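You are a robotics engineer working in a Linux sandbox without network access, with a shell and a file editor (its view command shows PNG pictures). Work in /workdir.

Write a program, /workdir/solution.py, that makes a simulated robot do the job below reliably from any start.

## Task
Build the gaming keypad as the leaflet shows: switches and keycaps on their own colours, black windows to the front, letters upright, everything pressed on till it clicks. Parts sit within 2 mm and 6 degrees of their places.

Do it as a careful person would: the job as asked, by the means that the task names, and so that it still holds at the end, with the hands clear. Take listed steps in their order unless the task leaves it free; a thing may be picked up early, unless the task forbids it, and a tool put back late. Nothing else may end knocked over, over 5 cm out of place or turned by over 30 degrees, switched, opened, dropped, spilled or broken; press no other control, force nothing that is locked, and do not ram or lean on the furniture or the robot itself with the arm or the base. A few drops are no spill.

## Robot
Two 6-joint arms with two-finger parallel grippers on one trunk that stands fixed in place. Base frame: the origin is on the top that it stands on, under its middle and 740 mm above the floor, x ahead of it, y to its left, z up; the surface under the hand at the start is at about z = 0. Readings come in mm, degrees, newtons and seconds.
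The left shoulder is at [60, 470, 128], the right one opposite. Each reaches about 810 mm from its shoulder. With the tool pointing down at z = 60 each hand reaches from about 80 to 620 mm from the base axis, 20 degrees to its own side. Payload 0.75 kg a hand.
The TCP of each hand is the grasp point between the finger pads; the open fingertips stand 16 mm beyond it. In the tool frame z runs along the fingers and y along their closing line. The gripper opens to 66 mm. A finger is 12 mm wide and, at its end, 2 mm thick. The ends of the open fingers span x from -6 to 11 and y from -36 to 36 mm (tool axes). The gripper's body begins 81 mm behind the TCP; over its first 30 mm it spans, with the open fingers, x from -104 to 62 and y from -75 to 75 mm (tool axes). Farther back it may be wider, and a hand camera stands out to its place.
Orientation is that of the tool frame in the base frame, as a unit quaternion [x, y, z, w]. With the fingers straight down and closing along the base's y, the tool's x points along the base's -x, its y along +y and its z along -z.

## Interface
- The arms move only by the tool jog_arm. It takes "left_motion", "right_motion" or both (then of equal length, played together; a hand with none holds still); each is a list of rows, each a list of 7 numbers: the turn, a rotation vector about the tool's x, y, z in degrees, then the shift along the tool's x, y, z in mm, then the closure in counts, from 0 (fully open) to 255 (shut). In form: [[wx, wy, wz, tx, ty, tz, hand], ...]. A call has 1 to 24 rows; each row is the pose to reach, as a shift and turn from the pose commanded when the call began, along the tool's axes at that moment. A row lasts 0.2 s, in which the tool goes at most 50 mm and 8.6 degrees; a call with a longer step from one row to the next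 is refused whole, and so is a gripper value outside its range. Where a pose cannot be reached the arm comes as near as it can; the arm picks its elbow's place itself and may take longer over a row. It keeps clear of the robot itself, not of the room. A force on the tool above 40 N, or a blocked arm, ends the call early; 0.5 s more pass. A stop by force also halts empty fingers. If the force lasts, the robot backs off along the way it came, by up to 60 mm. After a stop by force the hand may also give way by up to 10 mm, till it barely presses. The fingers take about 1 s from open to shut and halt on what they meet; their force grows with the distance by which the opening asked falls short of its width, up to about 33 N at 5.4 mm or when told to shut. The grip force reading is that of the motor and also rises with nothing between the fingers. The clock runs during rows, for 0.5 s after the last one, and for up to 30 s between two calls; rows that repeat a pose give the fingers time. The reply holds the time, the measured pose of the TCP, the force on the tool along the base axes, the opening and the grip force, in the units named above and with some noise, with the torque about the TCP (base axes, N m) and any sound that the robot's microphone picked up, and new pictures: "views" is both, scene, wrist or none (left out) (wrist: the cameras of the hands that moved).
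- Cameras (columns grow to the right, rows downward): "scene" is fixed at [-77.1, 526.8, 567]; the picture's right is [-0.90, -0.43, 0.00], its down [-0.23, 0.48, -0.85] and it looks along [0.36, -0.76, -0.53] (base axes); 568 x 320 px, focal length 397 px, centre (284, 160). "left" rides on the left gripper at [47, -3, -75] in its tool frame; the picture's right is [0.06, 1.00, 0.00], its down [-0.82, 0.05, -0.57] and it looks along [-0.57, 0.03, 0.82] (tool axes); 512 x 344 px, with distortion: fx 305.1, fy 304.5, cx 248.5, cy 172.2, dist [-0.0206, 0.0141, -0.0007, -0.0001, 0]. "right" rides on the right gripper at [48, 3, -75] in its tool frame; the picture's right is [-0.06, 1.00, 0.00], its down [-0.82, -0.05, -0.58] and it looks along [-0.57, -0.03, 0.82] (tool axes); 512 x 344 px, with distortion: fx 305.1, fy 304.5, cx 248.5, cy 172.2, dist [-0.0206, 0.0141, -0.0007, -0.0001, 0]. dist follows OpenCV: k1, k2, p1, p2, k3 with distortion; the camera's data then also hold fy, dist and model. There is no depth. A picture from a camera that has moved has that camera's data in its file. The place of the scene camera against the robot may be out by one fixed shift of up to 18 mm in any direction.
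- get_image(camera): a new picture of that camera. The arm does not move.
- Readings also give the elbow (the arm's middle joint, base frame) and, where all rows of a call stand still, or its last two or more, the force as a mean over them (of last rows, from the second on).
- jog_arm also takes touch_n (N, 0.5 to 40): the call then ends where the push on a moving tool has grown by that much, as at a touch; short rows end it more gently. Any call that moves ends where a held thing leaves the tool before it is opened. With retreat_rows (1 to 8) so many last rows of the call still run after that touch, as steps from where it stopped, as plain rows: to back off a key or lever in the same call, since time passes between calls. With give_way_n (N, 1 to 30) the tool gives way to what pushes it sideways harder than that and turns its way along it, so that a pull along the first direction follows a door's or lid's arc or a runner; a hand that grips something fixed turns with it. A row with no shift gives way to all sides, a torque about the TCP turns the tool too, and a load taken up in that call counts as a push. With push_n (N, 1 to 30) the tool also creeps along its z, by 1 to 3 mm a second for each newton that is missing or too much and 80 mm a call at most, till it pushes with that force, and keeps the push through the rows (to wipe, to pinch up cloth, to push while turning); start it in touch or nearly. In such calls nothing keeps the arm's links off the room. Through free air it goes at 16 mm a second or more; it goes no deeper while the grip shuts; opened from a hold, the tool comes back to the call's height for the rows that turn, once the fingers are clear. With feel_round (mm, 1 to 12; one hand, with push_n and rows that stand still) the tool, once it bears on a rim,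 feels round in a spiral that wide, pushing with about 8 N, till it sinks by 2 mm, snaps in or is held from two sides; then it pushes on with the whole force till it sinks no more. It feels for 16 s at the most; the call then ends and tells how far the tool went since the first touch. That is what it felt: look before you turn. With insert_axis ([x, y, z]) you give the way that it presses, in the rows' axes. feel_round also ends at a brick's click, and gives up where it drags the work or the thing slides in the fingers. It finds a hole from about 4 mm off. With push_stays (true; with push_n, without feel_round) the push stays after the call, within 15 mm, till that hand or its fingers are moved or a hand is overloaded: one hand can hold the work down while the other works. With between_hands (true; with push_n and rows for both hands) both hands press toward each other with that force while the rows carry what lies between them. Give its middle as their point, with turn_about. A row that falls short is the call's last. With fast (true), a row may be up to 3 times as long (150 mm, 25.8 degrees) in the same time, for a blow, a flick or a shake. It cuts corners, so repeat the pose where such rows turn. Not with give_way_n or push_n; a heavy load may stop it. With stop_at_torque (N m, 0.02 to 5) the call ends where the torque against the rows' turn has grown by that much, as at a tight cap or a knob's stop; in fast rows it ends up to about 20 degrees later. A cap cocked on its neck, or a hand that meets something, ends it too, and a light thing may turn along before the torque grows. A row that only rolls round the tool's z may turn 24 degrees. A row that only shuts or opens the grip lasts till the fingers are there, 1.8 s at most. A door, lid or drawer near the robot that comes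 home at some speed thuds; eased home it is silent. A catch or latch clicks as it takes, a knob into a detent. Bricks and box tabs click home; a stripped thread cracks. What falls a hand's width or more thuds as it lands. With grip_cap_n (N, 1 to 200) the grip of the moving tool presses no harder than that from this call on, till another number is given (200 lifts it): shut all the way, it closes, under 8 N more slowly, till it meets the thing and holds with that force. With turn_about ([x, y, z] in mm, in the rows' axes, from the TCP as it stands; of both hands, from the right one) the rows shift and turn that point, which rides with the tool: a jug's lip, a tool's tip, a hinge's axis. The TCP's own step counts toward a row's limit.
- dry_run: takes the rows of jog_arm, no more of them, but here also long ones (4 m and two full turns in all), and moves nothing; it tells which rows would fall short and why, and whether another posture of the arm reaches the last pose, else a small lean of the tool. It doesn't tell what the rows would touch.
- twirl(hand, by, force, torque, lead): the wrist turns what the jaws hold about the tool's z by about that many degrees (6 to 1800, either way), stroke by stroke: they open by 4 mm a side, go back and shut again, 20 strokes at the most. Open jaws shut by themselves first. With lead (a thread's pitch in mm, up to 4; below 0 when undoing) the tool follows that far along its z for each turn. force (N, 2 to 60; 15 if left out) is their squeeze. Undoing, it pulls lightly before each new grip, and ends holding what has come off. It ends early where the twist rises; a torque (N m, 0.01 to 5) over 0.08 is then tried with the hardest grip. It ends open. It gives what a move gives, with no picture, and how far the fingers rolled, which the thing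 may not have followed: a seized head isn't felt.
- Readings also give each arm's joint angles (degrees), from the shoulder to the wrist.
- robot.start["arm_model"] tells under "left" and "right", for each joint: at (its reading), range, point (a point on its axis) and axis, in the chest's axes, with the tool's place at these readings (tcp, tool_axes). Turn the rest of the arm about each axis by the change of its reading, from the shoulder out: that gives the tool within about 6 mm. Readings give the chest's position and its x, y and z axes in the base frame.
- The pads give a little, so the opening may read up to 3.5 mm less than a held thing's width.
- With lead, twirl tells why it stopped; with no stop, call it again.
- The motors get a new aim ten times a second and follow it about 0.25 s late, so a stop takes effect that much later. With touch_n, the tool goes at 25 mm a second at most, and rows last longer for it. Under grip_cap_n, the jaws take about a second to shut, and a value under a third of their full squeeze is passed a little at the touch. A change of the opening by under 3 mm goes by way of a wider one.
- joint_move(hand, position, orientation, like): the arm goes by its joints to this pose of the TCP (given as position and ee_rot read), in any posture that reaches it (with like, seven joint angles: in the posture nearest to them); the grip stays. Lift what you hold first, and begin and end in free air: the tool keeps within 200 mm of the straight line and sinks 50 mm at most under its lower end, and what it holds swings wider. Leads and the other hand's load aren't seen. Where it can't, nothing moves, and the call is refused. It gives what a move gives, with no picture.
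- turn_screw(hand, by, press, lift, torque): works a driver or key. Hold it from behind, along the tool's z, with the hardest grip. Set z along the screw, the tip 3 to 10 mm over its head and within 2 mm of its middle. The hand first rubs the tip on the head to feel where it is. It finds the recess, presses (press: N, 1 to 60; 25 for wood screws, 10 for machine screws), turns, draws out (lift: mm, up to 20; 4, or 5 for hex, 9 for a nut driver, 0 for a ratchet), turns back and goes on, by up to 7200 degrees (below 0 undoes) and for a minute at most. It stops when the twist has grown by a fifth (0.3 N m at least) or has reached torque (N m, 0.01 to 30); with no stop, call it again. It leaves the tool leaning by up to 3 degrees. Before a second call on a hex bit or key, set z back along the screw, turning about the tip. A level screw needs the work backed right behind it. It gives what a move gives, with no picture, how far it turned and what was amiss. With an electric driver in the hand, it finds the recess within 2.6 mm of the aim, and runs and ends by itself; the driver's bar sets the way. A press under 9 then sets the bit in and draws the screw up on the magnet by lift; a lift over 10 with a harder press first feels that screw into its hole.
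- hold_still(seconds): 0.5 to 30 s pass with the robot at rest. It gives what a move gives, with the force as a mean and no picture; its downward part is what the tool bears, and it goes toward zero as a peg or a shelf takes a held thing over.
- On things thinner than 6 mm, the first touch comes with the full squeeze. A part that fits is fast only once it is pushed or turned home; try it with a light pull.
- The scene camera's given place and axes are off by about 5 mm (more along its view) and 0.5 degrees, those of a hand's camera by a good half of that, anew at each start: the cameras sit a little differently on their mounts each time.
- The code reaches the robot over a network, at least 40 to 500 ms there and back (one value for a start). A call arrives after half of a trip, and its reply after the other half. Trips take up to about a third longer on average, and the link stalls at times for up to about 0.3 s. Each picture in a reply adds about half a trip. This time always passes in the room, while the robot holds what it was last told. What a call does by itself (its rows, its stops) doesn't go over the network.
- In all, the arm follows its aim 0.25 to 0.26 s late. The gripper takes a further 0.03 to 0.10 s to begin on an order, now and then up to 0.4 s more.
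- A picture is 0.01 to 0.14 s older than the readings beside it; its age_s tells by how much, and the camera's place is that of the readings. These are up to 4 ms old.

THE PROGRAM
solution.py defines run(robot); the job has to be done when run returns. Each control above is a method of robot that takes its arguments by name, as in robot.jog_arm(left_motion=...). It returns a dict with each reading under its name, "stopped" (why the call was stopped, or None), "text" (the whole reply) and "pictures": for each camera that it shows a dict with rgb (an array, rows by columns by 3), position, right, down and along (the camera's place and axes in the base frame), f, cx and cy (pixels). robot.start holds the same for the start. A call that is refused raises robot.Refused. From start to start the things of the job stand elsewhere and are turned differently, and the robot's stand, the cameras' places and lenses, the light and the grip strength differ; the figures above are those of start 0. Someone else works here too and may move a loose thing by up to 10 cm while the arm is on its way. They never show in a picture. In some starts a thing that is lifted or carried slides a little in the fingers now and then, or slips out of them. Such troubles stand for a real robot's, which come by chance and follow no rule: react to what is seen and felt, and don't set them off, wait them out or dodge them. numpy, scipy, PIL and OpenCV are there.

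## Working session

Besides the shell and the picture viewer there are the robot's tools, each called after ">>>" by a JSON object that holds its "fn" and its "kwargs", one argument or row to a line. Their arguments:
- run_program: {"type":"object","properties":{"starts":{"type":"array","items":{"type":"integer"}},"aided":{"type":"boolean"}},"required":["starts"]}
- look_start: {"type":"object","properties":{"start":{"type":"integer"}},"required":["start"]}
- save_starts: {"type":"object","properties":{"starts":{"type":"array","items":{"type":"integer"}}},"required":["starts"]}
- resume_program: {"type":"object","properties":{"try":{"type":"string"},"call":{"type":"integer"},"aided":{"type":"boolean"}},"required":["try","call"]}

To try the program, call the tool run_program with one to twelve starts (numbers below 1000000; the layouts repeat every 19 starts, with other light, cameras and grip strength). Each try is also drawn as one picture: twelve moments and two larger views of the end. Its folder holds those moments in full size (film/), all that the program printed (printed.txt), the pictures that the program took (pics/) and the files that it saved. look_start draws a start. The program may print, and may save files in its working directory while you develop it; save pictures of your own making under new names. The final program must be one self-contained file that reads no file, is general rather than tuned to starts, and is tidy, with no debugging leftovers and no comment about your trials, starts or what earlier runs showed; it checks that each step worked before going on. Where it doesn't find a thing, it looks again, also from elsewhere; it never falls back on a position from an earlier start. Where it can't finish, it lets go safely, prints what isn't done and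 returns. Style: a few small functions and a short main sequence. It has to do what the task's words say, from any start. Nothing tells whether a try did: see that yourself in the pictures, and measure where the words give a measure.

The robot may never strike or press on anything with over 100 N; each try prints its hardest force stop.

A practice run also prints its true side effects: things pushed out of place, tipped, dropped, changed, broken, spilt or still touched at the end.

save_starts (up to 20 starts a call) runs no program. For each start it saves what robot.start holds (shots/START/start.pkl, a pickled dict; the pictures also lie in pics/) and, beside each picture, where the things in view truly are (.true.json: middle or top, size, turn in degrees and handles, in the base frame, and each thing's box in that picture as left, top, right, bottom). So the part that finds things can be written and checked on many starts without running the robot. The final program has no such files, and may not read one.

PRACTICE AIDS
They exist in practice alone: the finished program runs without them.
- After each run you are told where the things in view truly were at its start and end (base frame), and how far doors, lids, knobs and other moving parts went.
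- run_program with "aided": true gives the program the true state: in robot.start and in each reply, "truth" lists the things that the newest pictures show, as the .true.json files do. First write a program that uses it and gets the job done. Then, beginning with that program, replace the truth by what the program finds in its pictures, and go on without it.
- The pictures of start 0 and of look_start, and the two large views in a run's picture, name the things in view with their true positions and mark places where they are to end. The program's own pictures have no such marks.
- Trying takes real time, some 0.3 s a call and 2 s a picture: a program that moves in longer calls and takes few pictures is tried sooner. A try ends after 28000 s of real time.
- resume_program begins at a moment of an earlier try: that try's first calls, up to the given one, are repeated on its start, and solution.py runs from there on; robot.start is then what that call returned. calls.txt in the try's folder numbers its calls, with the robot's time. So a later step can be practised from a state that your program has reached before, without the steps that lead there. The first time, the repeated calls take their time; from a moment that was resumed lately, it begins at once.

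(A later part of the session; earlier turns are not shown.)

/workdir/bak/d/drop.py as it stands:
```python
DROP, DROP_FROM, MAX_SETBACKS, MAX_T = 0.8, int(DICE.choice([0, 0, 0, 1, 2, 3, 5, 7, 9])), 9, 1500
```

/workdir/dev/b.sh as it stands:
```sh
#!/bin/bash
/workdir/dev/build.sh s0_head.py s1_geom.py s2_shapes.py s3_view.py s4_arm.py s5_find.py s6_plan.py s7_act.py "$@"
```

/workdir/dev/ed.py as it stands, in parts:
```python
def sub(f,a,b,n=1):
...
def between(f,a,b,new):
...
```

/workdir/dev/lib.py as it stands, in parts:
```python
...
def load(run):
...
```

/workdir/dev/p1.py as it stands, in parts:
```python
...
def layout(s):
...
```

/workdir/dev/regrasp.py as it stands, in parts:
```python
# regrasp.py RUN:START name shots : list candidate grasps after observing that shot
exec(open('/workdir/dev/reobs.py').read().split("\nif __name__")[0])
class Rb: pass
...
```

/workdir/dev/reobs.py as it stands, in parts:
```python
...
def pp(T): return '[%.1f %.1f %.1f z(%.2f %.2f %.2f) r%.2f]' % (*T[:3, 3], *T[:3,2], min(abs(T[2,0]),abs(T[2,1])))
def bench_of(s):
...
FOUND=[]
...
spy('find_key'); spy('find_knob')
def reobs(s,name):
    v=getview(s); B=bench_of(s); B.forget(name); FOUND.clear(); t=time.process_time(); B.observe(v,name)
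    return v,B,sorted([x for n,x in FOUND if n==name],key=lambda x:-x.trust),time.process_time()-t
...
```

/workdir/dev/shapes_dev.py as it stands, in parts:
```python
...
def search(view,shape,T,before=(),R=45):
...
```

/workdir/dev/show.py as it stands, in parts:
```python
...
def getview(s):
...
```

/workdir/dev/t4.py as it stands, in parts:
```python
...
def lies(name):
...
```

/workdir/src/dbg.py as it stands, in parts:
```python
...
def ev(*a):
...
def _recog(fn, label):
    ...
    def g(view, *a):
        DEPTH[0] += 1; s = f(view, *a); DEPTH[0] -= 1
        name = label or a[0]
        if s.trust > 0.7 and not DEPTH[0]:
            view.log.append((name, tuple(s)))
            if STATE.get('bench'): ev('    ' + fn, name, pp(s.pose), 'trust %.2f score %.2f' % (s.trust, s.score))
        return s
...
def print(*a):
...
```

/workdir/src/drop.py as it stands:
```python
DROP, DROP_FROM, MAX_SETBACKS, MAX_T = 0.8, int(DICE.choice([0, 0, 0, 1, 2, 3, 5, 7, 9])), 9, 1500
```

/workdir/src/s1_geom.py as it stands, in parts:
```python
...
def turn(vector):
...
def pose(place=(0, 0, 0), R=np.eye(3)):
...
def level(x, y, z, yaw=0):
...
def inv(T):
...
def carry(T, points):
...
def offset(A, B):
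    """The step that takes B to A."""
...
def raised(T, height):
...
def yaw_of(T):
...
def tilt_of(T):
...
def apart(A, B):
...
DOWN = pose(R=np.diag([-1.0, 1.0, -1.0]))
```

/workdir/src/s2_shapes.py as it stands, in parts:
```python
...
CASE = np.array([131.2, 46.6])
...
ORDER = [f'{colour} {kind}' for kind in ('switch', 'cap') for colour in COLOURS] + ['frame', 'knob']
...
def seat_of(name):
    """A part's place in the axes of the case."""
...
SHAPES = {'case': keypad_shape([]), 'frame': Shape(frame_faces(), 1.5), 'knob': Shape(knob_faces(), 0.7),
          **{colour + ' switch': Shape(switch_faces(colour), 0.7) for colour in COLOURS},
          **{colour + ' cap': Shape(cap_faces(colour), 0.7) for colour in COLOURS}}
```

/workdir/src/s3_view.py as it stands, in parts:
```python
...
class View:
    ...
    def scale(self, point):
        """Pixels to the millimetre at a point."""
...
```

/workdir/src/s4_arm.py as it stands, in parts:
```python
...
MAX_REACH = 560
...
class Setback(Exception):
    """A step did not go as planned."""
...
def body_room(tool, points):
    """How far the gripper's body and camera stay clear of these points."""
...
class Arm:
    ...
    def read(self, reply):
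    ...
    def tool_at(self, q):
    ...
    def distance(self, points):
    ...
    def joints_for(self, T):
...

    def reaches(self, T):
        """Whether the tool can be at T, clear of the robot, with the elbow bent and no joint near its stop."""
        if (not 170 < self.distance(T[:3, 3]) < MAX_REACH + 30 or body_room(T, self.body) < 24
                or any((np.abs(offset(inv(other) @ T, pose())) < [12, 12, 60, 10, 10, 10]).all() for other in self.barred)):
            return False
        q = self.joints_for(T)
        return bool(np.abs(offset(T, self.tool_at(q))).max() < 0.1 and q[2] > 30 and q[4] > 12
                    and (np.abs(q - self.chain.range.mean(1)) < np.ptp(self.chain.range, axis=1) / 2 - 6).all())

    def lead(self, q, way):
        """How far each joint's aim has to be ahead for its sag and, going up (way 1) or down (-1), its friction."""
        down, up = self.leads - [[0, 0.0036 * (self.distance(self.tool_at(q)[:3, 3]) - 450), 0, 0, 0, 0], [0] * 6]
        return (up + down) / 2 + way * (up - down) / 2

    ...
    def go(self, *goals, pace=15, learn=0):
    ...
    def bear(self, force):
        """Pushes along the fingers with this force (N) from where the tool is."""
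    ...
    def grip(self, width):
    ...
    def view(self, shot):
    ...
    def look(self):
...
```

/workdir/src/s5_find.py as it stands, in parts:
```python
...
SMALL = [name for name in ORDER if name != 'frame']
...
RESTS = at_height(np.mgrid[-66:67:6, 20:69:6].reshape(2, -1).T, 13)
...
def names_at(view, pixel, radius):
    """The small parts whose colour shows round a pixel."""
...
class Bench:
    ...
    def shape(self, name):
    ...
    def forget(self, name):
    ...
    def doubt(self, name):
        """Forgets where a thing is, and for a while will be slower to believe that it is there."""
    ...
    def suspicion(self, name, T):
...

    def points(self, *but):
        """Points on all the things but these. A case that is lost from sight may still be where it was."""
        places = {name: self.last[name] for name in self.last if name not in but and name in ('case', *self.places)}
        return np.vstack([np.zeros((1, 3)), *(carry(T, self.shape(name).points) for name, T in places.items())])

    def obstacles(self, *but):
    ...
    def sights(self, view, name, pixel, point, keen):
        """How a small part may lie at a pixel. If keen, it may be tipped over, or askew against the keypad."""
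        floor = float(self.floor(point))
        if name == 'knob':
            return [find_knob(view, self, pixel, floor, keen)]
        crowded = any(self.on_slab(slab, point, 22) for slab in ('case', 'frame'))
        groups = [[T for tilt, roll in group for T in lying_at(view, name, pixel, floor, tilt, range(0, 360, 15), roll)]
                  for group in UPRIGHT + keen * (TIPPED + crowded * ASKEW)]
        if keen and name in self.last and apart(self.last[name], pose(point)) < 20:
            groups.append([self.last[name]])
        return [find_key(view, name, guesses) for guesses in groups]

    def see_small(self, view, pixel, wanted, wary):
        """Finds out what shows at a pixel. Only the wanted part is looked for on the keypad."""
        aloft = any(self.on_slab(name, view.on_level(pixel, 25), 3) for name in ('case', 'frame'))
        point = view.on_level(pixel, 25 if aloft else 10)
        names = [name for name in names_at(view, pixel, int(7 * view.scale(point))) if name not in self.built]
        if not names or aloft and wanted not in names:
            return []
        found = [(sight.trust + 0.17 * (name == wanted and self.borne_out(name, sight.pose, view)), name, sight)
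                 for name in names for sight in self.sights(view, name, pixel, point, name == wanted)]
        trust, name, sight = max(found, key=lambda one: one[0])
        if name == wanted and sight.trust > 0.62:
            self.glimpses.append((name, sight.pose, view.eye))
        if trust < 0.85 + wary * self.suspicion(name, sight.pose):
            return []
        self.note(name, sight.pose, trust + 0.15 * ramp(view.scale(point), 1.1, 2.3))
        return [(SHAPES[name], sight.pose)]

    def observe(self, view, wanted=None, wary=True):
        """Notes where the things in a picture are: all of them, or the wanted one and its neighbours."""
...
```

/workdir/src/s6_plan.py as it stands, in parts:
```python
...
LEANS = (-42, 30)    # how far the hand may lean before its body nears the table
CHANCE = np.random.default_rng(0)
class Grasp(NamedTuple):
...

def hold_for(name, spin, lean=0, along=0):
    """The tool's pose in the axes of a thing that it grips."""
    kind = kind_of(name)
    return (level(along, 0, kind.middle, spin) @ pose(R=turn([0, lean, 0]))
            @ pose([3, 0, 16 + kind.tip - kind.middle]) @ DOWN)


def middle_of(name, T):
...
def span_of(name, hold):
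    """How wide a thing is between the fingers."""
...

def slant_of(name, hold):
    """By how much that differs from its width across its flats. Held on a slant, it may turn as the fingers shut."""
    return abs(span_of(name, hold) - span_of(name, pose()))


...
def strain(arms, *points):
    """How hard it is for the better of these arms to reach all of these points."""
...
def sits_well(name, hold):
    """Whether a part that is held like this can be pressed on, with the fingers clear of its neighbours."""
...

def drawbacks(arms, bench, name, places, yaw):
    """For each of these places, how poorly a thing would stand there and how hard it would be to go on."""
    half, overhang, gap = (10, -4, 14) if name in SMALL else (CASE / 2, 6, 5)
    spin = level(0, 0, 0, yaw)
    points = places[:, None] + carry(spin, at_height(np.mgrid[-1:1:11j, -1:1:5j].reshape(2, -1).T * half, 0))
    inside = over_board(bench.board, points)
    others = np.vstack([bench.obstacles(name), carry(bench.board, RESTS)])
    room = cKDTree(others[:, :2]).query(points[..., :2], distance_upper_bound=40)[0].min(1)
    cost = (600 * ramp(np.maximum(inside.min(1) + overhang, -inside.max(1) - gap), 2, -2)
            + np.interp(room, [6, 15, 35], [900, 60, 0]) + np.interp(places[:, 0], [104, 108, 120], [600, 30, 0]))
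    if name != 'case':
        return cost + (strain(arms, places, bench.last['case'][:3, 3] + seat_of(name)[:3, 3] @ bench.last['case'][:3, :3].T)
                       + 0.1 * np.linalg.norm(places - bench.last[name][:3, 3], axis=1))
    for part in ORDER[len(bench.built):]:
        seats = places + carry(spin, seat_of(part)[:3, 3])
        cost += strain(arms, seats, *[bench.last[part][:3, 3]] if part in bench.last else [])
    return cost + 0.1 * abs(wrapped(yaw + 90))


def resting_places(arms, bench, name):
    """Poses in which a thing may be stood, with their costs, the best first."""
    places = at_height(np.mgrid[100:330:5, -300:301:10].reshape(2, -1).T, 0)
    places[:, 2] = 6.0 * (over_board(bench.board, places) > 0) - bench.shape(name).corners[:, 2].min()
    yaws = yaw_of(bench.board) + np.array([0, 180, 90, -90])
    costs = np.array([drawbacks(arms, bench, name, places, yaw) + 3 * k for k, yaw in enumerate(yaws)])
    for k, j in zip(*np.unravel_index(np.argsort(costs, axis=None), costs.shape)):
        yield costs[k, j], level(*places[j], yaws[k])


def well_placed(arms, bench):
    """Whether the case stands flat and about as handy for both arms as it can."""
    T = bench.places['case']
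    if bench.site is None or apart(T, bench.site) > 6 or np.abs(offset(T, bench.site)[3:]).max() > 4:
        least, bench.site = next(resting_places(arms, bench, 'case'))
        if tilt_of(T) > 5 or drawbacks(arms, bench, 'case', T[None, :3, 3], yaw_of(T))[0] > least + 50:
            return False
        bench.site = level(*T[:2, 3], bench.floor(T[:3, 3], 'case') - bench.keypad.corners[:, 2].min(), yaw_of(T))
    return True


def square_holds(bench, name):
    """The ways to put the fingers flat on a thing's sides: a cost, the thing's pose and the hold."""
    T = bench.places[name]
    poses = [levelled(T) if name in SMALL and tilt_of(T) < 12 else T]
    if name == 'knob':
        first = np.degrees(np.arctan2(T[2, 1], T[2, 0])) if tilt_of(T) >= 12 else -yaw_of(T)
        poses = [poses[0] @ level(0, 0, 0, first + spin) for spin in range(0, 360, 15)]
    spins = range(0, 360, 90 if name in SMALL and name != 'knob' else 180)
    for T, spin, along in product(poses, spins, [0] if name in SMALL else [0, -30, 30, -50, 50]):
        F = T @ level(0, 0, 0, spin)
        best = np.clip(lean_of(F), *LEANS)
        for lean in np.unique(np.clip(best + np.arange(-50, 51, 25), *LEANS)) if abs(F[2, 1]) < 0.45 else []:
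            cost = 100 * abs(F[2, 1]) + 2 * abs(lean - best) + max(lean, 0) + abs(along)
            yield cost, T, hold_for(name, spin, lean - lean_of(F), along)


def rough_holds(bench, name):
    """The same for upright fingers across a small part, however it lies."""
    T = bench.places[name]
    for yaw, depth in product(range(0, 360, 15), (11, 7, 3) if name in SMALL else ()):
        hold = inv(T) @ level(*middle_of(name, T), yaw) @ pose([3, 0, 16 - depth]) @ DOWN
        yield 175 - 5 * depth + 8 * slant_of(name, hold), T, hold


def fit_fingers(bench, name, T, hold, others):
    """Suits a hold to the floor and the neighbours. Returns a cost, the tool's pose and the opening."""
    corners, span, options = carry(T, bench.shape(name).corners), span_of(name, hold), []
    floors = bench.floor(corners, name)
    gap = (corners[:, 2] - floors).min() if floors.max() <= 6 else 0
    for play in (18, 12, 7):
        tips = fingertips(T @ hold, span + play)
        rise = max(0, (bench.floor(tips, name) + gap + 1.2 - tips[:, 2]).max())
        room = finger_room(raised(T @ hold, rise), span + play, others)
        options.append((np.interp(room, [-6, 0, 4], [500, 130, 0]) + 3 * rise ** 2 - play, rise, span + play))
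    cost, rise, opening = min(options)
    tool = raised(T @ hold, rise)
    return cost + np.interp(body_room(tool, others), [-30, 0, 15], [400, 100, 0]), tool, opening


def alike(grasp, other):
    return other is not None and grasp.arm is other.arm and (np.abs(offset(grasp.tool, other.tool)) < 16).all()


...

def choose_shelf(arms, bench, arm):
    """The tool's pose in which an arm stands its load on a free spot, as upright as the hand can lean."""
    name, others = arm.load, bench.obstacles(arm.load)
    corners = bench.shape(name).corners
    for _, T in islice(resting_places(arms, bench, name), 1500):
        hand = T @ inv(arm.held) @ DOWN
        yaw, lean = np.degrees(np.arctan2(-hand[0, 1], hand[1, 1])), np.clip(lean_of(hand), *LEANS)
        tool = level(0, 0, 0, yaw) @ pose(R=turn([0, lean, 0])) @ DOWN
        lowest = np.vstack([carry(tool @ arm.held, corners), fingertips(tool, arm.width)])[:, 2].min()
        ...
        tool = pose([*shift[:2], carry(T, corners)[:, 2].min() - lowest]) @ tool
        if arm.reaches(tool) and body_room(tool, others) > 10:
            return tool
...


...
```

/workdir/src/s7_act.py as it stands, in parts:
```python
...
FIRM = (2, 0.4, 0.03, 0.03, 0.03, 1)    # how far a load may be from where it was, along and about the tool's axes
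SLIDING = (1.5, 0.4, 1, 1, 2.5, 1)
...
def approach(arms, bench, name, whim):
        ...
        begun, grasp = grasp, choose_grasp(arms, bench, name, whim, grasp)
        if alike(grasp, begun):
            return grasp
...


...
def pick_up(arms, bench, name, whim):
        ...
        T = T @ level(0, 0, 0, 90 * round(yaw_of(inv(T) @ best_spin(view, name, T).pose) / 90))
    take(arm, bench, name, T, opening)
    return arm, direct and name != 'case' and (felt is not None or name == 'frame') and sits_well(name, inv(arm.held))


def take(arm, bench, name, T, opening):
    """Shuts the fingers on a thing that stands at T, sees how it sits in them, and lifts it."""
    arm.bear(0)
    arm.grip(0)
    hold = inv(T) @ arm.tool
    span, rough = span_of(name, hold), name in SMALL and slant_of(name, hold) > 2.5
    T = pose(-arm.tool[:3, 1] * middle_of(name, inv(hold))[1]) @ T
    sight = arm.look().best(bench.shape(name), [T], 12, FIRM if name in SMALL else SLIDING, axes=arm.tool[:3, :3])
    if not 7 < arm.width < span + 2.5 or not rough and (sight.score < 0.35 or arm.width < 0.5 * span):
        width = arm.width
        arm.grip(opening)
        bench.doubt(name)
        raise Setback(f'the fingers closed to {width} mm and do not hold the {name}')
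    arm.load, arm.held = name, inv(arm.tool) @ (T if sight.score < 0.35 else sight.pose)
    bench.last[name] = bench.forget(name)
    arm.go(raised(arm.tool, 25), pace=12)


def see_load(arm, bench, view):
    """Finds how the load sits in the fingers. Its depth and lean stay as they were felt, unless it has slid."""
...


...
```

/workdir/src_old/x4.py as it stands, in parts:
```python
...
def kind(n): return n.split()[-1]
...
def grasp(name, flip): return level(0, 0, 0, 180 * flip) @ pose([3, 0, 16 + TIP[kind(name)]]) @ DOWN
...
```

```bash
cd /workdir; python3 - <<'EOF'
s=open('dev/reobs.py').read()
s=s.replace("def reobs(s,name):\n    v=getview(s); B=bench_of(s); B.forget(name); FOUND.clear(); t=time.process_time(); B.observe(v,name)",
"def reobs(s,name,hover=False):\n    v=getview(s); B=bench_of(s); B.forget(name); FOUND.clear(); t=time.process_time()\n    if hover: B.glimpses.append((name,B.last[name],pose()))\n    B.observe(v,name,not hover)")
open('dev/reobs.py','w').write(s)
EOF
cat > dev/hover.py <<'EOF'
# replay failed hover checks: hover.py RUN:START ...
exec(open('/workdir/dev/reobs.py').read().rsplit('if __name__',1)[0])
import re
for run in sys.argv[1:]:
    D=load(run); r,st=run.split(':'); ev=open('/workdir/runs/%03d_start%s/events.txt'%(int(r),st)).read().split('\n')
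    for i,l in enumerate(ev):
        m=re.search(r'the ([a-z ]+) is not where it was seen',l)
        if m:
            k=int(next(re.search(r'#(\d+)',x).group(1) for x in ev[i::-1] if '#' in x)); s=D['shots'][k]; name=m.group(1)
            v,B,ss,t=reobs(s,name,True)
            print(st,k,name,'%.0fs'%t,'last',pp(s['bench']['last'][name]),'->',(pp(B.places[name]),round(B.merits[name],2)) if name in B.places else ['%s %.2f'%(pp(x.pose),x.trust) for x in ss[:1]],flush=True)
EOF
export OMP_NUM_THREADS=1; python3 dev/hover.py 24:172 24:175 24:176 > /tmp/h1 & python3 dev/hover.py 24:179 24:180 24:173 >/tmp/h2; wait; cat /tmp/h1 /tmp/h2
```

```text
172 60 green switch 1s last [135.3 144.0 10.3 z(-0.97 -0.18 -0.19) r0.05] -> []
172 62 green switch 2s last [126.0 142.9 9.2 z(1.00 -0.05 -0.06) r0.04] -> ('[127.0 144.1 7.7 z(1.00 -0.05 -0.06) r0.01]', np.float64(1.17))
172 64 green switch 2s last [127.8 143.1 5.9 z(1.00 0.00 -0.08) r0.01] -> ('[126.2 143.5 7.6 z(1.00 0.06 -0.08) r0.05]', np.float64(1.09))
172 70 green switch 3s last [126.3 143.6 8.4 z(1.00 -0.01 -0.08) r0.05] -> ('[127.3 144.2 8.0 z(1.00 -0.06 -0.07) r0.02]', np.float64(1.13))
172 106 white switch 4s last [166.1 -119.1 7.1 z(-0.05 1.00 -0.01) r0.04] -> ('[163.5 -118.4 9.7 z(0.00 1.00 -0.06) r0.00]', np.float64(1.22))
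172 108 white switch 5s last [164.7 -119.6 8.6 z(-0.02 1.00 -0.07) r0.06] -> ('[164.2 -120.2 8.3 z(-0.09 0.99 -0.11) r0.04]', np.float64(1.18))
175 51 blue switch 3s last [273.3 125.9 9.9 z(-0.09 -0.02 1.00) r0.02] -> []
175 62 blue switch 3s last [118.4 -11.8 22.4 z(0.29 -0.60 0.75) r0.44] -> ['[118.3 -7.5 19.6 z(0.28 -0.64 0.72) r0.45] 0.59']
175 68 blue switch 2s last [119.6 -10.1 21.2 z(0.27 -0.54 0.80) r0.41] -> ['[118.6 -8.8 20.7 z(0.27 -0.65 0.71) r0.44] 0.59']
175 90 blue switch 3s last [133.0 -83.1 22.1 z(0.65 0.21 0.73) r0.45] -> []
176 33 green switch 4s last [119.5 17.3 21.9 z(0.07 -0.99 -0.14) r0.10] -> ['[117.1 17.2 24.1 z(0.29 0.80 -0.53) r0.18] 0.32']
176 72 white switch 3s last [120.3 -19.1 26.2 z(0.00 -1.00 -0.03) r0.52] -> ('[118.7 -18.0 23.4 z(-0.02 -1.00 -0.09) r0.52]', np.float64(1.22))
176 77 white switch 4s last [119.8 -18.1 25.0 z(-0.00 -1.00 -0.10) r0.36] -> ('[118.7 -18.1 23.5 z(-0.03 -1.00 -0.09) r0.50]', np.float64(1.08))
176 82 white switch 3s last [119.9 -18.3 25.6 z(0.00 -0.99 -0.12) r0.35] -> ('[119.0 -19.1 24.7 z(-0.01 -0.99 -0.10) r0.45]', np.float64(1.03))
176 93 white switch 9s last [119.9 -18.2 25.2 z(-0.01 -0.99 -0.14) r0.33] -> ['[208.7 -54.6 7.4 z(0.38 -0.64 -0.67) r0.46] 0.59']
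176 95 white switch 6s last [75.1 -72.2 29.8 z(-0.98 -0.19 -0.11) r0.21] -> ['[162.0 -64.3 11.9 z(-0.00 0.97 -0.26) r0.07] 0.65']
179 80 blue switch 4s last [120.4 -135.9 8.4 z(0.85 -0.17 -0.50) r0.11] -> ('[120.4 -136.9 9.5 z(0.90 -0.02 -0.44) r0.01]', np.float64(1.21))
179 86 blue switch 4s last [120.2 -135.5 9.1 z(0.88 -0.04 -0.48) r0.06] -> ('[121.2 -137.1 9.9 z(0.90 -0.01 -0.43) r0.01]', np.float64(1.21))
179 92 blue switch 3s last [120.2 -135.5 9.4 z(0.88 -0.04 -0.47) r0.04] -> ('[119.6 -136.9 8.9 z(0.90 -0.01 -0.43) r0.01]', np.float64(1.21))
179 98 blue switch 3s last [120.1 -134.9 9.3 z(0.88 -0.03 -0.48) r0.05] -> ('[119.9 -137.2 9.2 z(0.90 -0.01 -0.44) r0.02]', np.float64(1.21))
179 104 blue switch 3s last [120.4 -135.4 9.4 z(0.88 -0.03 -0.48) r0.05] -> ('[119.3 -137.0 8.7 z(0.91 -0.02 -0.42) r0.02]', np.float64(1.2))
179 110 blue switch 2s last [120.3 -135.3 9.5 z(0.88 -0.04 -0.48) r0.03] -> ('[118.9 -135.6 11.6 z(0.89 -0.04 -0.46) r0.00]', np.float64(1.39))
180 63 blue switch 4s last [116.3 -23.7 27.9 z(-0.43 -0.47 -0.77) r0.05] -> ['[194.8 -91.2 11.1 z(-0.06 -0.04 1.00) r0.05] 0.23']
180 67 blue switch 4s last [116.2 -23.0 27.9 z(-0.48 -0.48 -0.73) r0.46] -> ['[116.0 -22.7 26.1 z(-0.47 -0.52 -0.71) r0.49] 0.67']
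180 75 blue switch 2s last [116.8 -20.9 25.9 z(-0.56 -0.43 -0.70) r0.40] -> []
180 87 blue switch 4s last [230.2 99.1 15.4 z(-0.99 0.04 0.16) r0.00] -> ('[229.5 97.0 16.1 z(-0.97 0.02 0.26) r0.00]', np.float64(1.16))
180 93 blue switch 3s last [229.8 99.6 14.6 z(-0.98 0.19 -0.09) r0.01] -> ('[228.0 99.0 14.3 z(-0.97 0.22 -0.11) r0.04]', np.float64(1.31))
173 119 frame 1s last [78.9 9.1 -0.5 z(-0.01 0.01 1.00) r0.01] -> ('[81.6 15.6 11.5 z(-0.45 0.03 0.89) r0.02]', np.float64(0.42))
173 128 frame 1s last [76.5 5.0 3.6 z(-0.14 -0.00 0.99) r0.01] -> ('[82.6 15.8 14.6 z(-0.46 -0.04 0.89) r0.09]', np.float64(0.31))
173 137 frame 1s last [76.8 5.4 3.4 z(-0.16 -0.01 0.99) r0.03] -> ('[82.3 17.0 2.2 z(-0.39 0.14 0.91) r0.12]', np.float64(0.17))
173 146 frame 1s last [76.7 7.8 3.5 z(-0.16 -0.03 0.99) r0.05] -> ('[81.4 15.5 13.4 z(-0.46 0.03 0.89) r0.02]', np.float64(0.32))
173 155 frame 1s last [76.5 7.4 3.1 z(-0.16 -0.03 0.99) r0.04] -> []
```

```bash
cd /workdir; cat dev/cr.py; python3 dev/cr.py 24:175:61,62,68:119,-10,24 24:180:62,63,66,67,75:116,-23,25 24:176:32,33:119,17,23 24:176:93:120,-18,25 24:176:95:75,-72,30 24:173:119,128,155:80,10,15
```

```text
# cr.py RUN:START:shot:x,y,z ...   raw crops
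exec(open('/workdir/dev/show.py').read().split("if __name__")[0])
ims=[]; DD={}
for a in sys.argv[1:]:
    r,st,ks,P=a.split(':'); P=np.array(eval(P),float)
    if (r,st) not in DD: DD[r,st]=load(r+':'+st)
    for k in ks.split(','):
        s=DD[r,st]['shots'][int(k)]; v=getview(s); sc=v.scale(P)
        ims.append(cv2.resize(overlay(v,[],5/sc,(*v.project(P),26*sc),'%s %s'%(st,k)),(260,260)))
mont(ims,6)
```

View /workdir/my/m.png

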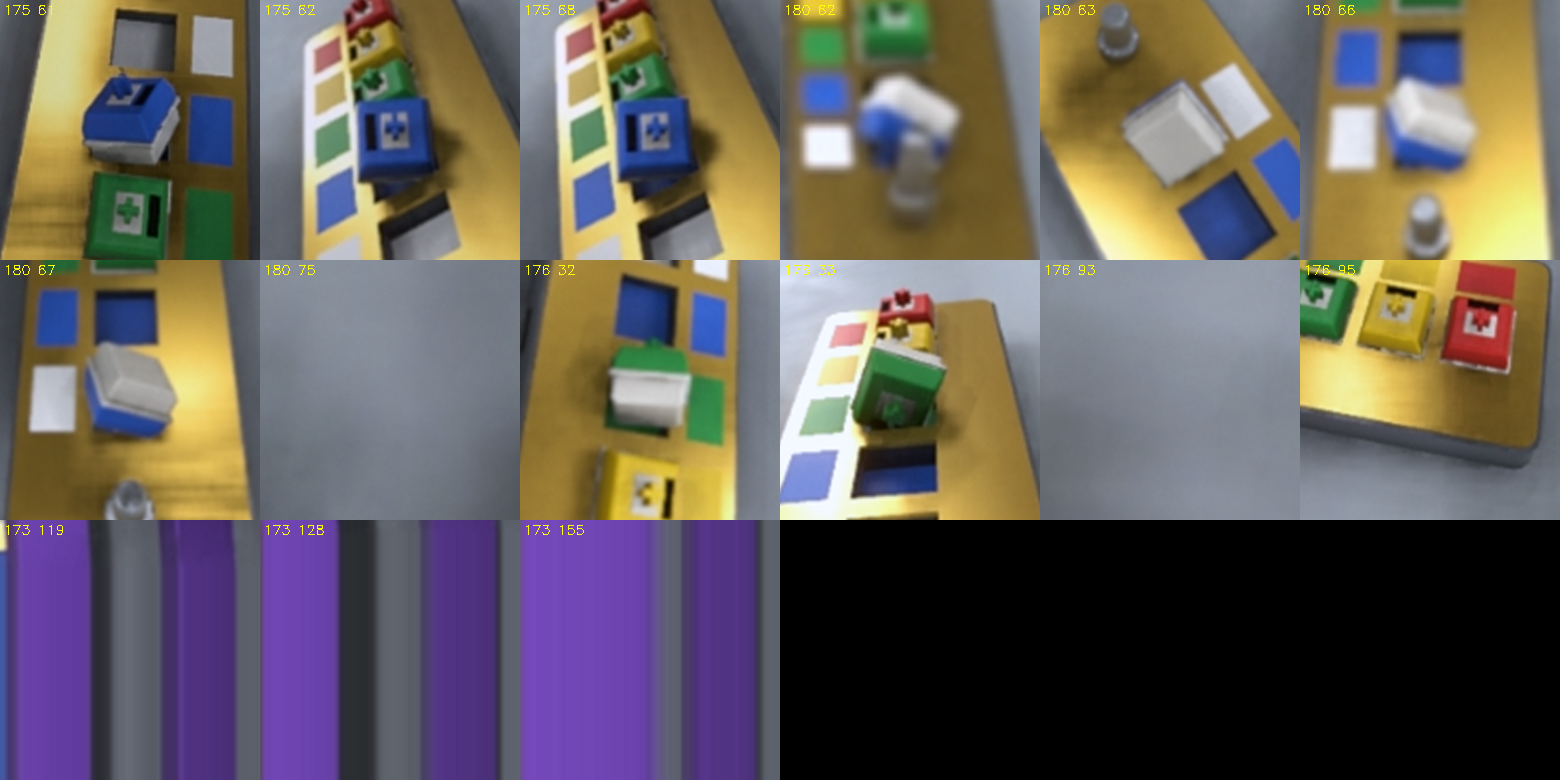

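```bash
cd /workdir; cat > /tmp/e2.py <<'EOF'
exec(open('/workdir/dev/ed.py').read())
f='s5_find.py'
sub(f,'''    def points(self, *but):''','''    def was_at(self, name, point):
        return name in SMALL and name in self.last and apart(self.last[name], pose(point)) < 16

    def points(self, *but):''')
sub(f,"if keen and name in self.last and apart(self.last[name], pose(point)) < 20:","if keen and self.was_at(name, point):")
sub(f,"""        names = [name for name in names_at(view, pixel, int(7 * view.scale(point))) if name not in self.built]
""","""        names = [name for name in names_at(view, pixel, int(7 * view.scale(point))) if name not in self.built]
        names += [wanted] * (wanted not in names and not wary and self.was_at(wanted, point))
""")
sub(f,"if trust < 0.85 + wary * self.suspicion(name, sight.pose):","if trust < (0.85 + self.suspicion(name, sight.pose) if wary or name != wanted else 0.73):")

f='s4_arm.py'
between(f,"    def reaches(self, T):","    def lead(",'''    def reaches(self, T, slack=0):
        """Whether the tool can be at T, clear of the robot, with the elbow bent and no joint near its stop."""
        barred = any((np.abs(offset(inv(other) @ T, pose())) < [12, 12, 60, 10, 10, 10]).all() for other in self.barred)
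        if barred or not 170 < self.distance(T[:3, 3]) < MAX_REACH + 30 + slack or body_room(T, self.body) < 24 - slack:
            return False
        q = self.joints_for(T)
        spare = np.r_[q - self.chain.range[:, 0], self.chain.range[:, 1] - q, q[2] - 24, q[4] - 6].min()
        return bool(np.abs(offset(T, self.tool_at(q))).max() < 0.1 and spare > 7 - slack)

''')

f='s6_plan.py'
sub(f,'''def slant_of(name, hold):''','''def bite_of(name, hold):
    """How wide it is where the fingers' ends overlap it."""
    x, y, z = carry(inv(hold), SHAPES[name].points).T
    within = y[(z < 14.5) & (np.abs(x - 3) < 8)]
    return np.ptp(within) if len(within) else 0


def slant_of(name, hold):''')
sub(f,'''"""By how much that differs from its width across its flats. Held on a slant, it may turn as the fingers shut."""''',
'''"""By how much its span differs from that across its flats. Held on a slant, it may turn as the fingers shut."""''')
sub(f,"def drawbacks(arms, bench, name, places, yaw):","def drawbacks(arms, bench, name, places, yaw, obstacles):")
sub(f,"others = np.vstack([bench.obstacles(name), carry(bench.board, RESTS)])","others = np.vstack([obstacles, carry(bench.board, RESTS)])")
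sub(f,"""        return cost + (strain(arms, places, bench.last['case'][:3, 3] + seat_of(name)[:3, 3] @ bench.last['case'][:3, :3].T)
                       + 0.1 * np.linalg.norm(places - bench.last[name][:3, 3], axis=1))""",
"""        seat = (bench.last['case'] @ seat_of(name))[:3, 3]
        return cost + strain(arms, places, seat) + 0.1 * np.linalg.norm(places - bench.last[name][:3, 3], axis=1)""")
sub(f,"""    costs = np.array([drawbacks(arms, bench, name, places, yaw) + 3 * k for k, yaw in enumerate(yaws)])""",
"""    obstacles = bench.obstacles(name)
    costs = np.array([drawbacks(arms, bench, name, places, yaw, obstacles) + 3 * k for k, yaw in enumerate(yaws)])""")
sub(f,"""        if tilt_of(T) > 5 or drawbacks(arms, bench, 'case', T[None, :3, 3], yaw_of(T))[0] > least + 50:""",
"""        cost = drawbacks(arms, bench, 'case', T[None, :3, 3], yaw_of(T), bench.obstacles('case', *ORDER))[0]
        if tilt_of(T) > 5 or cost > least + 50:""")
sub(f,"""    for T, spin, along in product(poses, spins, [0] if name in SMALL else [0, -30, 30, -50, 50]):""",
"""    alongs = {'frame': {0: 0, -30: 30, 30: 30, -50: 50, 50: 50}, 'case': {0: 0, -15: 40, 15: 40, -30: 120, 30: 120}}
    for T, spin, (along, toll) in product(poses, spins, alongs.get(name, {0: 0}).items()):""")
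sub(f,"max(lean, 0) + abs(along)","max(lean, 0) + toll")
between(f,"def rough_holds(","def fit_fingers(",'''def rough_holds(bench, name):
    """The same for fingers that close level across a small part, however it lies."""
    T = bench.places[name]
    for yaw, lean, depth in product(range(0, 360, 15), (0, -20, -40, 25), (11, 7, 3) if name in SMALL else ()):
        hold = inv(T) @ level(*middle_of(name, T), yaw) @ leant(lean) @ pose([3, 0, 16 - depth]) @ DOWN
        yield 175 - 5 * depth + 8 * slant_of(name, hold) + 1.5 * abs(lean), T, hold


''')
sub(f,'''def hold_for(name''','''def leant(lean):
    return pose(R=turn([0, lean, 0]))


def hold_for(name''')
sub(f,"""    return (level(along, 0, kind.middle, spin) @ pose(R=turn([0, lean, 0]))
            @ pose([3, 0, 16 + kind.tip - kind.middle]) @ DOWN)""","""    return level(along, 0, kind.middle, spin) @ leant(lean) @ pose([3, 0, 16 + kind.tip - kind.middle]) @ DOWN""")
sub(f,"tool = level(0, 0, 0, yaw) @ pose(R=turn([0, lean, 0])) @ DOWN","tool = level(0, 0, 0, yaw) @ leant(lean) @ DOWN")
sub(f,"""    return cost + np.interp(body_room(tool, others), [-30, 0, 15], [400, 100, 0]), tool, opening""",
"""    cost += np.interp(body_room(tool, others), [-30, 0, 15], [400, 100, 0]) + 500 * (bite_of(name, inv(T) @ tool) < 10)
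    return cost, tool, opening""")
between(f,"def alike(","def choose_shelf(",'''def alike(arm, tool, grasp):
    return grasp is not None and arm is grasp.arm and bool((np.abs(offset(tool, grasp.tool)) < 16).all())


def choose_grasp(arms, bench, name, whim, begun=None):
    """The best way to take hold of a thing, with a liking for one that is begun.

    With whim, chance has a say in a new one, so that what has failed is not repeated.
    """
    others, best = bench.obstacles(name), None
    others = others[np.linalg.norm(others - bench.places[name][:3, 3], axis=1) < 300]
    liking, whim = (0, whim) if begun is None else (60 + 3 * whim, 0)
    holds = [(cost + whim * CHANCE.normal(), T, hold)
             for cost, T, hold in (*square_holds(bench, name), *rough_holds(bench, name))]
    for cost, T, hold in sorted(holds, key=lambda one: one[0]):
        if best and cost - liking > best.cost:
            break
        tightness, tool, opening = fit_fingers(bench, name, T, hold, others)
        goal = (bench.site if name == 'case' else bench.places['case'] @ seat_of(name)) @ hold
        for arm in arms:
            same = alike(arm, tool, begun)
            if arm.reaches(tool, 4 * same):
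                direct = (name == 'case' or sits_well(name, inv(T) @ tool)) and arm.reaches(goal, 2 * same)
                onward = strain([arm], tool[:3, 3], goal[:3, 3]) if direct else 130 + strain([arm], tool[:3, 3])
                way = min(np.abs(arm.joints_for(tool) - arm.q).max(), 100)
                total = cost + tightness + onward + 0.15 * way - liking * same
                if not best or total < best.cost:
                    best = Grasp(total, arm, T, tool, opening, direct)
    if not best:
        bench.doubt(name)
        raise Setback(f'no hand can reach the {name}')
    return best


def can_be_righted(arms, T, others):
    """Whether a part will fall upright, or else a hand that leans over toward its top can get at it."""
    tool = level(*T[:3, 3], np.degrees(np.arctan2(-T[1, 2], -T[0, 2]))) @ leant(LEANS[0]) @ pose([0, 0, 16]) @ DOWN
    return tilt_of(T) < 40 or any(arm.reaches(tool, -6) for arm in arms) and body_room(tool, others) > 10


''')
sub(f,"+ 3 * rise ** 2 - play, rise","+ 3 * rise ** 2 + 18 - play, rise")
sub(f,"if arm.reaches(tool) and body_room(tool, others) > 10:","if arm.reaches(tool) and body_room(tool, others) > 10 and can_be_righted(arms, tool @ arm.held, others):")

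f='s7_act.py'
sub(f,"if alike(grasp, begun):","if alike(grasp.arm, grasp.tool, begun):")
sub(f,"""    take(arm, bench, name, T, opening)
    return arm, direct and name != 'case' and (felt is not None or name == 'frame') and sits_well(name, inv(arm.held))""",
"""    ready = take(arm, bench, name, T, opening) and direct and (felt is not None or name == 'frame')
    return arm, ready and sits_well(name, inv(arm.held))""")
between(f,"def take(","def see_load(",'''def take(arm, bench, name, T, opening):
    """Shuts the fingers on a thing that stands at T and lifts it. Returns whether it is seen how it sits in them."""
    arm.bear(0)
    arm.grip(0)
    hold, width = inv(T) @ arm.tool, arm.width
    if not (7 if name in SMALL else 0.7 * CASE[1]) < width < span_of(name, hold) + 2.5:
        arm.grip(opening)
        bench.doubt(name)
        raise Setback(f'the fingers closed to {width} mm and do not hold the {name}')
    T = pose(-arm.tool[:3, 1] * middle_of(name, inv(hold))[1]) @ T
    sight = arm.look().best(bench.shape(name), [T], 12, FIRM if name in SMALL else SLIDING, axes=arm.tool[:3, :3])
    arm.load, arm.held = name, inv(arm.tool) @ (sight.pose if sight.score > 0.35 else T)
    bench.last[name] = bench.forget(name)
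    arm.go(raised(arm.tool, 25), pace=12)
    return sight.score > 0.35


''')
EOF
python3 /tmp/e2.py; dev/b.sh dbg.py; export OMP_NUM_THREADS=1; python3 dev/p1.py 0 1 2 3 4 5 6 7 8 9 > /tmp/h1 2>&1 & python3 dev/p1.py 10 11 12 13 14 15 16 17 18 > /tmp/h2 2>&1; wait; cat /tmp/h1 /tmp/h2
```

```text
built
0 (case r9 [220 -40 22 y-91 t0]) l15 l8 l9 l13 l19 r9 r8 r7 r7 r5 r7 r3 5s
1 (case r17 [120 -10 16 y-90 t0]) l14 l6 l5 l8 l13 r8 r5 r3 r3 r2 l5 r4 5s
2 ? ? (case l8 [120 -10 16 y-90 t0]) l11 l8 l13 r20 r5 r5 r3 r2 l5 r43 3s
3 (case l11 [120 0 16 y-89 t0]) l7 l5 l4 l5 l12 r19 r19 r6 r5 r6 l6 l11 4s
4 (case l10 [120 -10 16 y-92 t0]) l6 l4 l20 l6 l10 r18 r8 r6 r7 r4 r13 r5 4s
5 (case l15 [120 0 16 y-90 t0]) l8 l6 l15 l6 l11 l13 r9 r5 r4 r2 l4 r8 5s
6 (case r13 [120 20 16 y-89 t0]) l14 l6 l4 l5 l8 l22 l8 r7 r16 r2 l4 l9 4s
7 (case l90 [120 0 16 y-89 t0]) l14 l6 l5 l6 ? r17 l5 r5 r4 r2 l4 l13 4s
8 (case l15 [120 0 16 y-90 t0]) l11 l6 l5 l6 l11 l13 l8 r14 r15 r2 l4 l11 5s
9 (case l9 [120 0 16 y-94 t0]) l9 l8 l15 l11 l11 l11 l6 r14 r4 r2 l4 r5 4s
10 (case l7 [120 -10 16 y-92 t0]) l8 l5 l4 (blue switch l135 [290 180 10 y-92 t0]) l17 l20 r18 r6 r4 r15 r2 l6 (knob r246 [310 -67 15 y-92 t68]) (knob r184 [310 -70 6 y-92 t0]) r9 13s
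11 (case l10 [150 80 22 y90 t0]) l15 l7 l15 l5 l5 l13 l4 r25 r59 l24 l2 ? 3s
12 (case l15 [215 0 22 y-89 t0]) l7 l12 l3 l7 l12 r23 r14 r12 r10 r6 l9 r2 4s
13 ? (case l90 [115 10 16 y-90 t0]) l13 l6 l7 l11 l17 l2 r13 r3 r1 l4 r3 4s
14 (case r17 [115 -10 16 y-90 t0]) l11 l4 l3 l6 l11 r9 r9 r7 r7 r5 l9 r9 4s
15 (case r11 [110 -10 16 y-90 t0]) l12 l5 l5 l17 l12 r12 r7 r5 r5 r3 l4 r6 4s
16 (case l5 [120 0 16 y-91 t0]) l9 l6 l5 l6 l11 l12 l5 r13 r4 r2 l4 r4 4s
17 (case l20 [110 -40 16 y-95 t0]) l7 l4 l6 l10 l16 r12 r6 r7 r7 r5 r3 r3 4s
18 l13 l6 l7 l11 l16 l10 l4 r11 r4 r3 l7 r5 3s
```

```bash
cd /workdir; cat > /tmp/t.py <<'EOF'
import sys; sys.argv=['x']
exec(open('dev/p1.py').read())
for s in (7,13,2,11):
    arms,B=layout(s); well_placed(arms,B); T=B.places['case']; print(s,pp(T))
    others=B.obstacles('case')
    for cost,T,hold in square_holds(B,'case'):
        t,tool,op=fit_fingers(B,'case',T,hold,others)
        r=[a.reaches(tool) for a in arms]
        if any(r) and cost+t<200: print('   %.0f %.0f'%(cost,t),hold[:3,3].round(),'tilt %.0f'%tilt_of(tool@DOWN),r,[round(a.distance(tool[:3,3])) for a in arms],[a.reaches(B.site@hold) for a in arms])
EOF
python3 /tmp/t.py; for s in 140 146 178 165; do grep -h "grasp case" runs/02*_start$s/events.txt | head -2; done
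```

```text
7 [93 180 16 y103 t0]
   75 0 [8. 0. 5.] tilt 25 [True, False] [284, 659] [True, True]
   115 0 [-7.  0.  5.] tilt 25 [True, False] [299, 644] [True, True]
   115 0 [23.  0.  5.] tilt 25 [True, False] [269, 673] [True, True]
   195 0 [-22.   0.   5.] tilt 25 [True, False] [314, 630] [True, True]
   84 0 [ 6. -0.  6.] tilt 42 [True, False] [286, 657] [False, False]
   50 0 [ 3. -0.  8.] tilt 25 [True, False] [289, 653] [False, True]
   0 0 [-3.  0.  8.] tilt 0 [True, False] [295, 648] [False, True]
   75 32 [-8.  0.  5.] tilt 25 [True, False] [300, 643] [True, True]
   90 49 [-9.  0.  4.] tilt 30 [True, False] [301, 642] [True, True]
   124 0 [-9. -0.  6.] tilt 42 [True, False] [301, 642] [False, False]
   90 0 [-12.  -0.   8.] tilt 25 [True, False] [304, 639] [False, True]
   40 0 [-18.   0.   8.] tilt 0 [True, False] [310, 634] [False, True]
   115 57 [-23.   0.   5.] tilt 25 [True, False] [315, 629] [True, True]
   130 58 [-24.   0.   4.] tilt 30 [True, False] [316, 628] [True, False]
   124 0 [21. -0.  6.] tilt 42 [True, False] [271, 671] [False, False]
   90 0 [18. -0.  8.] tilt 25 [True, False] [274, 668] [False, True]
   40 0 [12.  0.  8.] tilt 0 [True, False] [280, 662] [False, True]
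   115 0 [7. 0. 5.] tilt 25 [True, False] [285, 658] [True, True]
   130 21 [6. 0. 4.] tilt 30 [True, False] [286, 657] [True, True]
   170 0 [-27.  -0.   8.] tilt 25 [True, False] [319, 624] [False, True]
   120 0 [-33.   0.   8.] tilt 0 [True, False] [325, 619] [False, True]
   170 0 [33. -0.  8.] tilt 25 [True, False] [260, 682] [False, True]
   120 0 [27.  0.  8.] tilt 0 [True, False] [265, 677] [False, True]
   195 0 [22.  0.  5.] tilt 25 [True, False] [270, 672] [True, True]
13 [74 116 16 y101 t0]
   75 0 [8. 0. 5.] tilt 25 [True, False] [346, 594] [True, True]
   40 0 [-12.   0.   8.] tilt 0 [False, True] [366, 574] [True, False]
   115 0 [-7.  0.  5.] tilt 25 [True, False] [361, 579] [True, True]
   115 0 [23.  0.  5.] tilt 25 [True, False] [332, 609] [True, True]
   195 0 [-22.   0.   5.] tilt 25 [True, False] [376, 565] [True, True]
   195 0 [38.  0.  5.] tilt 25 [True, False] [317, 623] [True, True]
   84 0 [ 6. -0.  6.] tilt 42 [True, False] [348, 592] [False, False]
   50 0 [ 3. -0.  8.] tilt 25 [True, False] [352, 589] [False, True]
   90 0 [-12.  -0.   8.] tilt 25 [True, False] [367, 574] [False, True]
   124 0 [21. -0.  6.] tilt 42 [True, False] [333, 607] [False, False]
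   90 0 [18. -0.  8.] tilt 25 [True, False] [337, 603] [False, True]
   170 0 [33. -0.  8.] tilt 25 [True, False] [322, 618] [False, True]
   120 0 [27.  0.  8.] tilt 0 [True, False] [328, 613] [False, True]
2 [91 217 16 y-45 t0]
   50 0 [-3.  0.  8.] tilt 25 [True, False] [253, 689] [True, False]
   0 0 [3. 0. 8.] tilt 0 [True, False] [257, 686] [True, False]
   75 0 [8. 0. 5.] tilt 25 [True, False] [261, 682] [True, True]
   90 0 [9. 0. 4.] tilt 30 [True, False] [262, 682] [True, True]
   90 0 [-18.   0.   8.] tilt 25 [True, False] [241, 700] [True, False]
   40 0 [-12.   0.   8.] tilt 0 [True, False] [246, 696] [True, False]
   115 0 [-7.  0.  5.] tilt 25 [True, False] [249, 692] [True, True]
   130 0 [-6.  0.  4.] tilt 30 [True, False] [250, 692] [True, True]
   90 0 [12.  0.  8.] tilt 25 [True, False] [265, 679] [True, False]
   40 0 [18.  0.  8.] tilt 0 [True, False] [269, 676] [True, False]
   115 0 [23.  0.  5.] tilt 25 [True, False] [273, 672] [True, True]
   130 0 [24.  0.  4.] tilt 30 [True, False] [274, 672] [False, True]
   120 0 [-27.   0.   8.] tilt 0 [True, False] [234, 706] [True, False]
   195 0 [-22.   0.   5.] tilt 25 [True, False] [238, 703] [True, True]
   170 0 [27.  0.  8.] tilt 25 [True, False] [277, 669] [True, False]
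   120 0 [33.  0.  8.] tilt 0 [True, False] [282, 666] [True, False]
   195 0 [38.  0.  5.] tilt 25 [True, False] [286, 663] [False, True]
   84 99 [ 6. -0.  6.] tilt 42 [True, False] [260, 684] [False, False]
   50 0 [ 3. -0.  8.] tilt 25 [True, False] [257, 686] [False, True]
   0 0 [-3.  0.  8.] tilt 0 [True, False] [253, 690] [False, True]
   124 6 [-9. -0.  6.] tilt 42 [True, False] [248, 694] [False, False]
   90 0 [-12.  -0.   8.] tilt 25 [True, False] [245, 696] [False, True]
   40 0 [-18.   0.   8.] tilt 0 [True, False] [241, 700] [False, True]
   90 0 [18. -0.  8.] tilt 25 [True, False] [269, 676] [False, True]
   40 0 [12.  0.  8.] tilt 0 [True, False] [264, 680] [False, True]
   170 0 [-27.  -0.   8.] tilt 25 [True, False] [234, 706] [False, True]
   120 0 [-33.   0.   8.] tilt 0 [True, False] [230, 710] [False, True]
   170 0 [33. -0.  8.] tilt 25 [True, False] [281, 666] [False, True]
   120 0 [27.  0.  8.] tilt 0 [True, False] [277, 670] [False, True]
11 [65 211 16 y86 t0]
   115 0 [-7.  0.  5.] tilt 25 [True, False] [266, 674] [True, False]
   195 0 [-22.   0.   5.] tilt 25 [True, False] [281, 659] [True, False]
   50 0 [ 3. -0.  8.] tilt 25 [True, False] [256, 684] [True, False]
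   0 0 [-3.  0.  8.] tilt 0 [True, False] [262, 678] [True, False]
   90 0 [-12.  -0.   8.] tilt 25 [True, False] [271, 669] [True, False]
   40 0 [-18.   0.   8.] tilt 0 [True, False] [277, 663] [True, False]
   90 0 [18. -0.  8.] tilt 25 [True, False] [242, 699] [True, False]
   40 0 [12.  0.  8.] tilt 0 [True, False] [247, 693] [True, False]
   170 0 [-27.  -0.   8.] tilt 25 [True, False] [286, 654] [True, False]
   120 0 [-33.   0.   8.] tilt 0 [True, False] [292, 648] [True, False]
   170 0 [33. -0.  8.] tilt 25 [True, False] [227, 714] [True, False]
   120 0 [27.  0.  8.] tilt 0 [True, False] [232, 708] [True, False]
  40.1 grasp case left [90.7 190.5 20.8 y104.1 t25.2] cost 73 open 65
  83.5 grasp case left [89.3 187.9 22.6 y103.8 t26.0] cost 62 open 65
  36.6 grasp case left [63.0 151.0 21.7 y100.7 t0.9] cost 33 open 65
  79.2 grasp case left [62.8 147.6 23.4 y101.2 t0.5] cost 19 open 65
 194.0 grasp case left [90.2 191.6 21.8 y104.0 t24.9] cost 72 open 65
 212.7 grasp case left [89.2 188.1 22.8 y103.8 t26.1] cost 61 open 65
  38.0 grasp case left [68.2 120.5 21.7 y101.0 t0.8] cost -1 open 65
  80.6 grasp case left [62.6 148.3 23.9 y101.1 t0.2] cost 16 open 65
```

```bash
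cd /workdir; echo 'DROP, DROP_FROM, MAX_SETBACKS, MAX_T = 0.8, int(DICE.choice([0, 0, 1, 2, 3, 4, 5, 6, 7, 9])), 10, 1700' > src/drop.py; sed -i "s/        if s.trust > 0.7 and not DEPTH\[0\]:/        if s.trust > 0.66 and not DEPTH[0]:/" src/dbg.py; dev/b.sh dbg.py drop.py; export OMP_NUM_THREADS=1; python3 dev/hover.py 24:175 24:180 | cut -c1-170
```

```text
built
Traceback (most recent call last):
  File "/workdir/dev/hover.py", line 10, in <module>
    v,B,ss,t=reobs(s,name,True)
             ~~~~~^^^^^^^^^^^^^
  File "<string>", line 18, in reobs
  File "/workdir/src/s5_find.py", line 310, in observe
    seen += self.see_small(view, pixel, wanted, wary)
            ~~~~~~~~~~~~~~^^^^^^^^^^^^^^^^^^^^^^^^^^^
  File "/workdir/src/s5_find.py", line 283, in see_small
    names += [wanted] * (wanted not in names and not wary and self.was_at(wanted, point))
             ~~~~~~~~~^~~~~~~~~~~~~~~~~~~~~~~~~~~~~~~~~~~~~~~~~~~~~~~~~~~~~~~~~~~~~~~~~~~
TypeError: can't multiply sequence by non-int of type 'numpy.bool'
```

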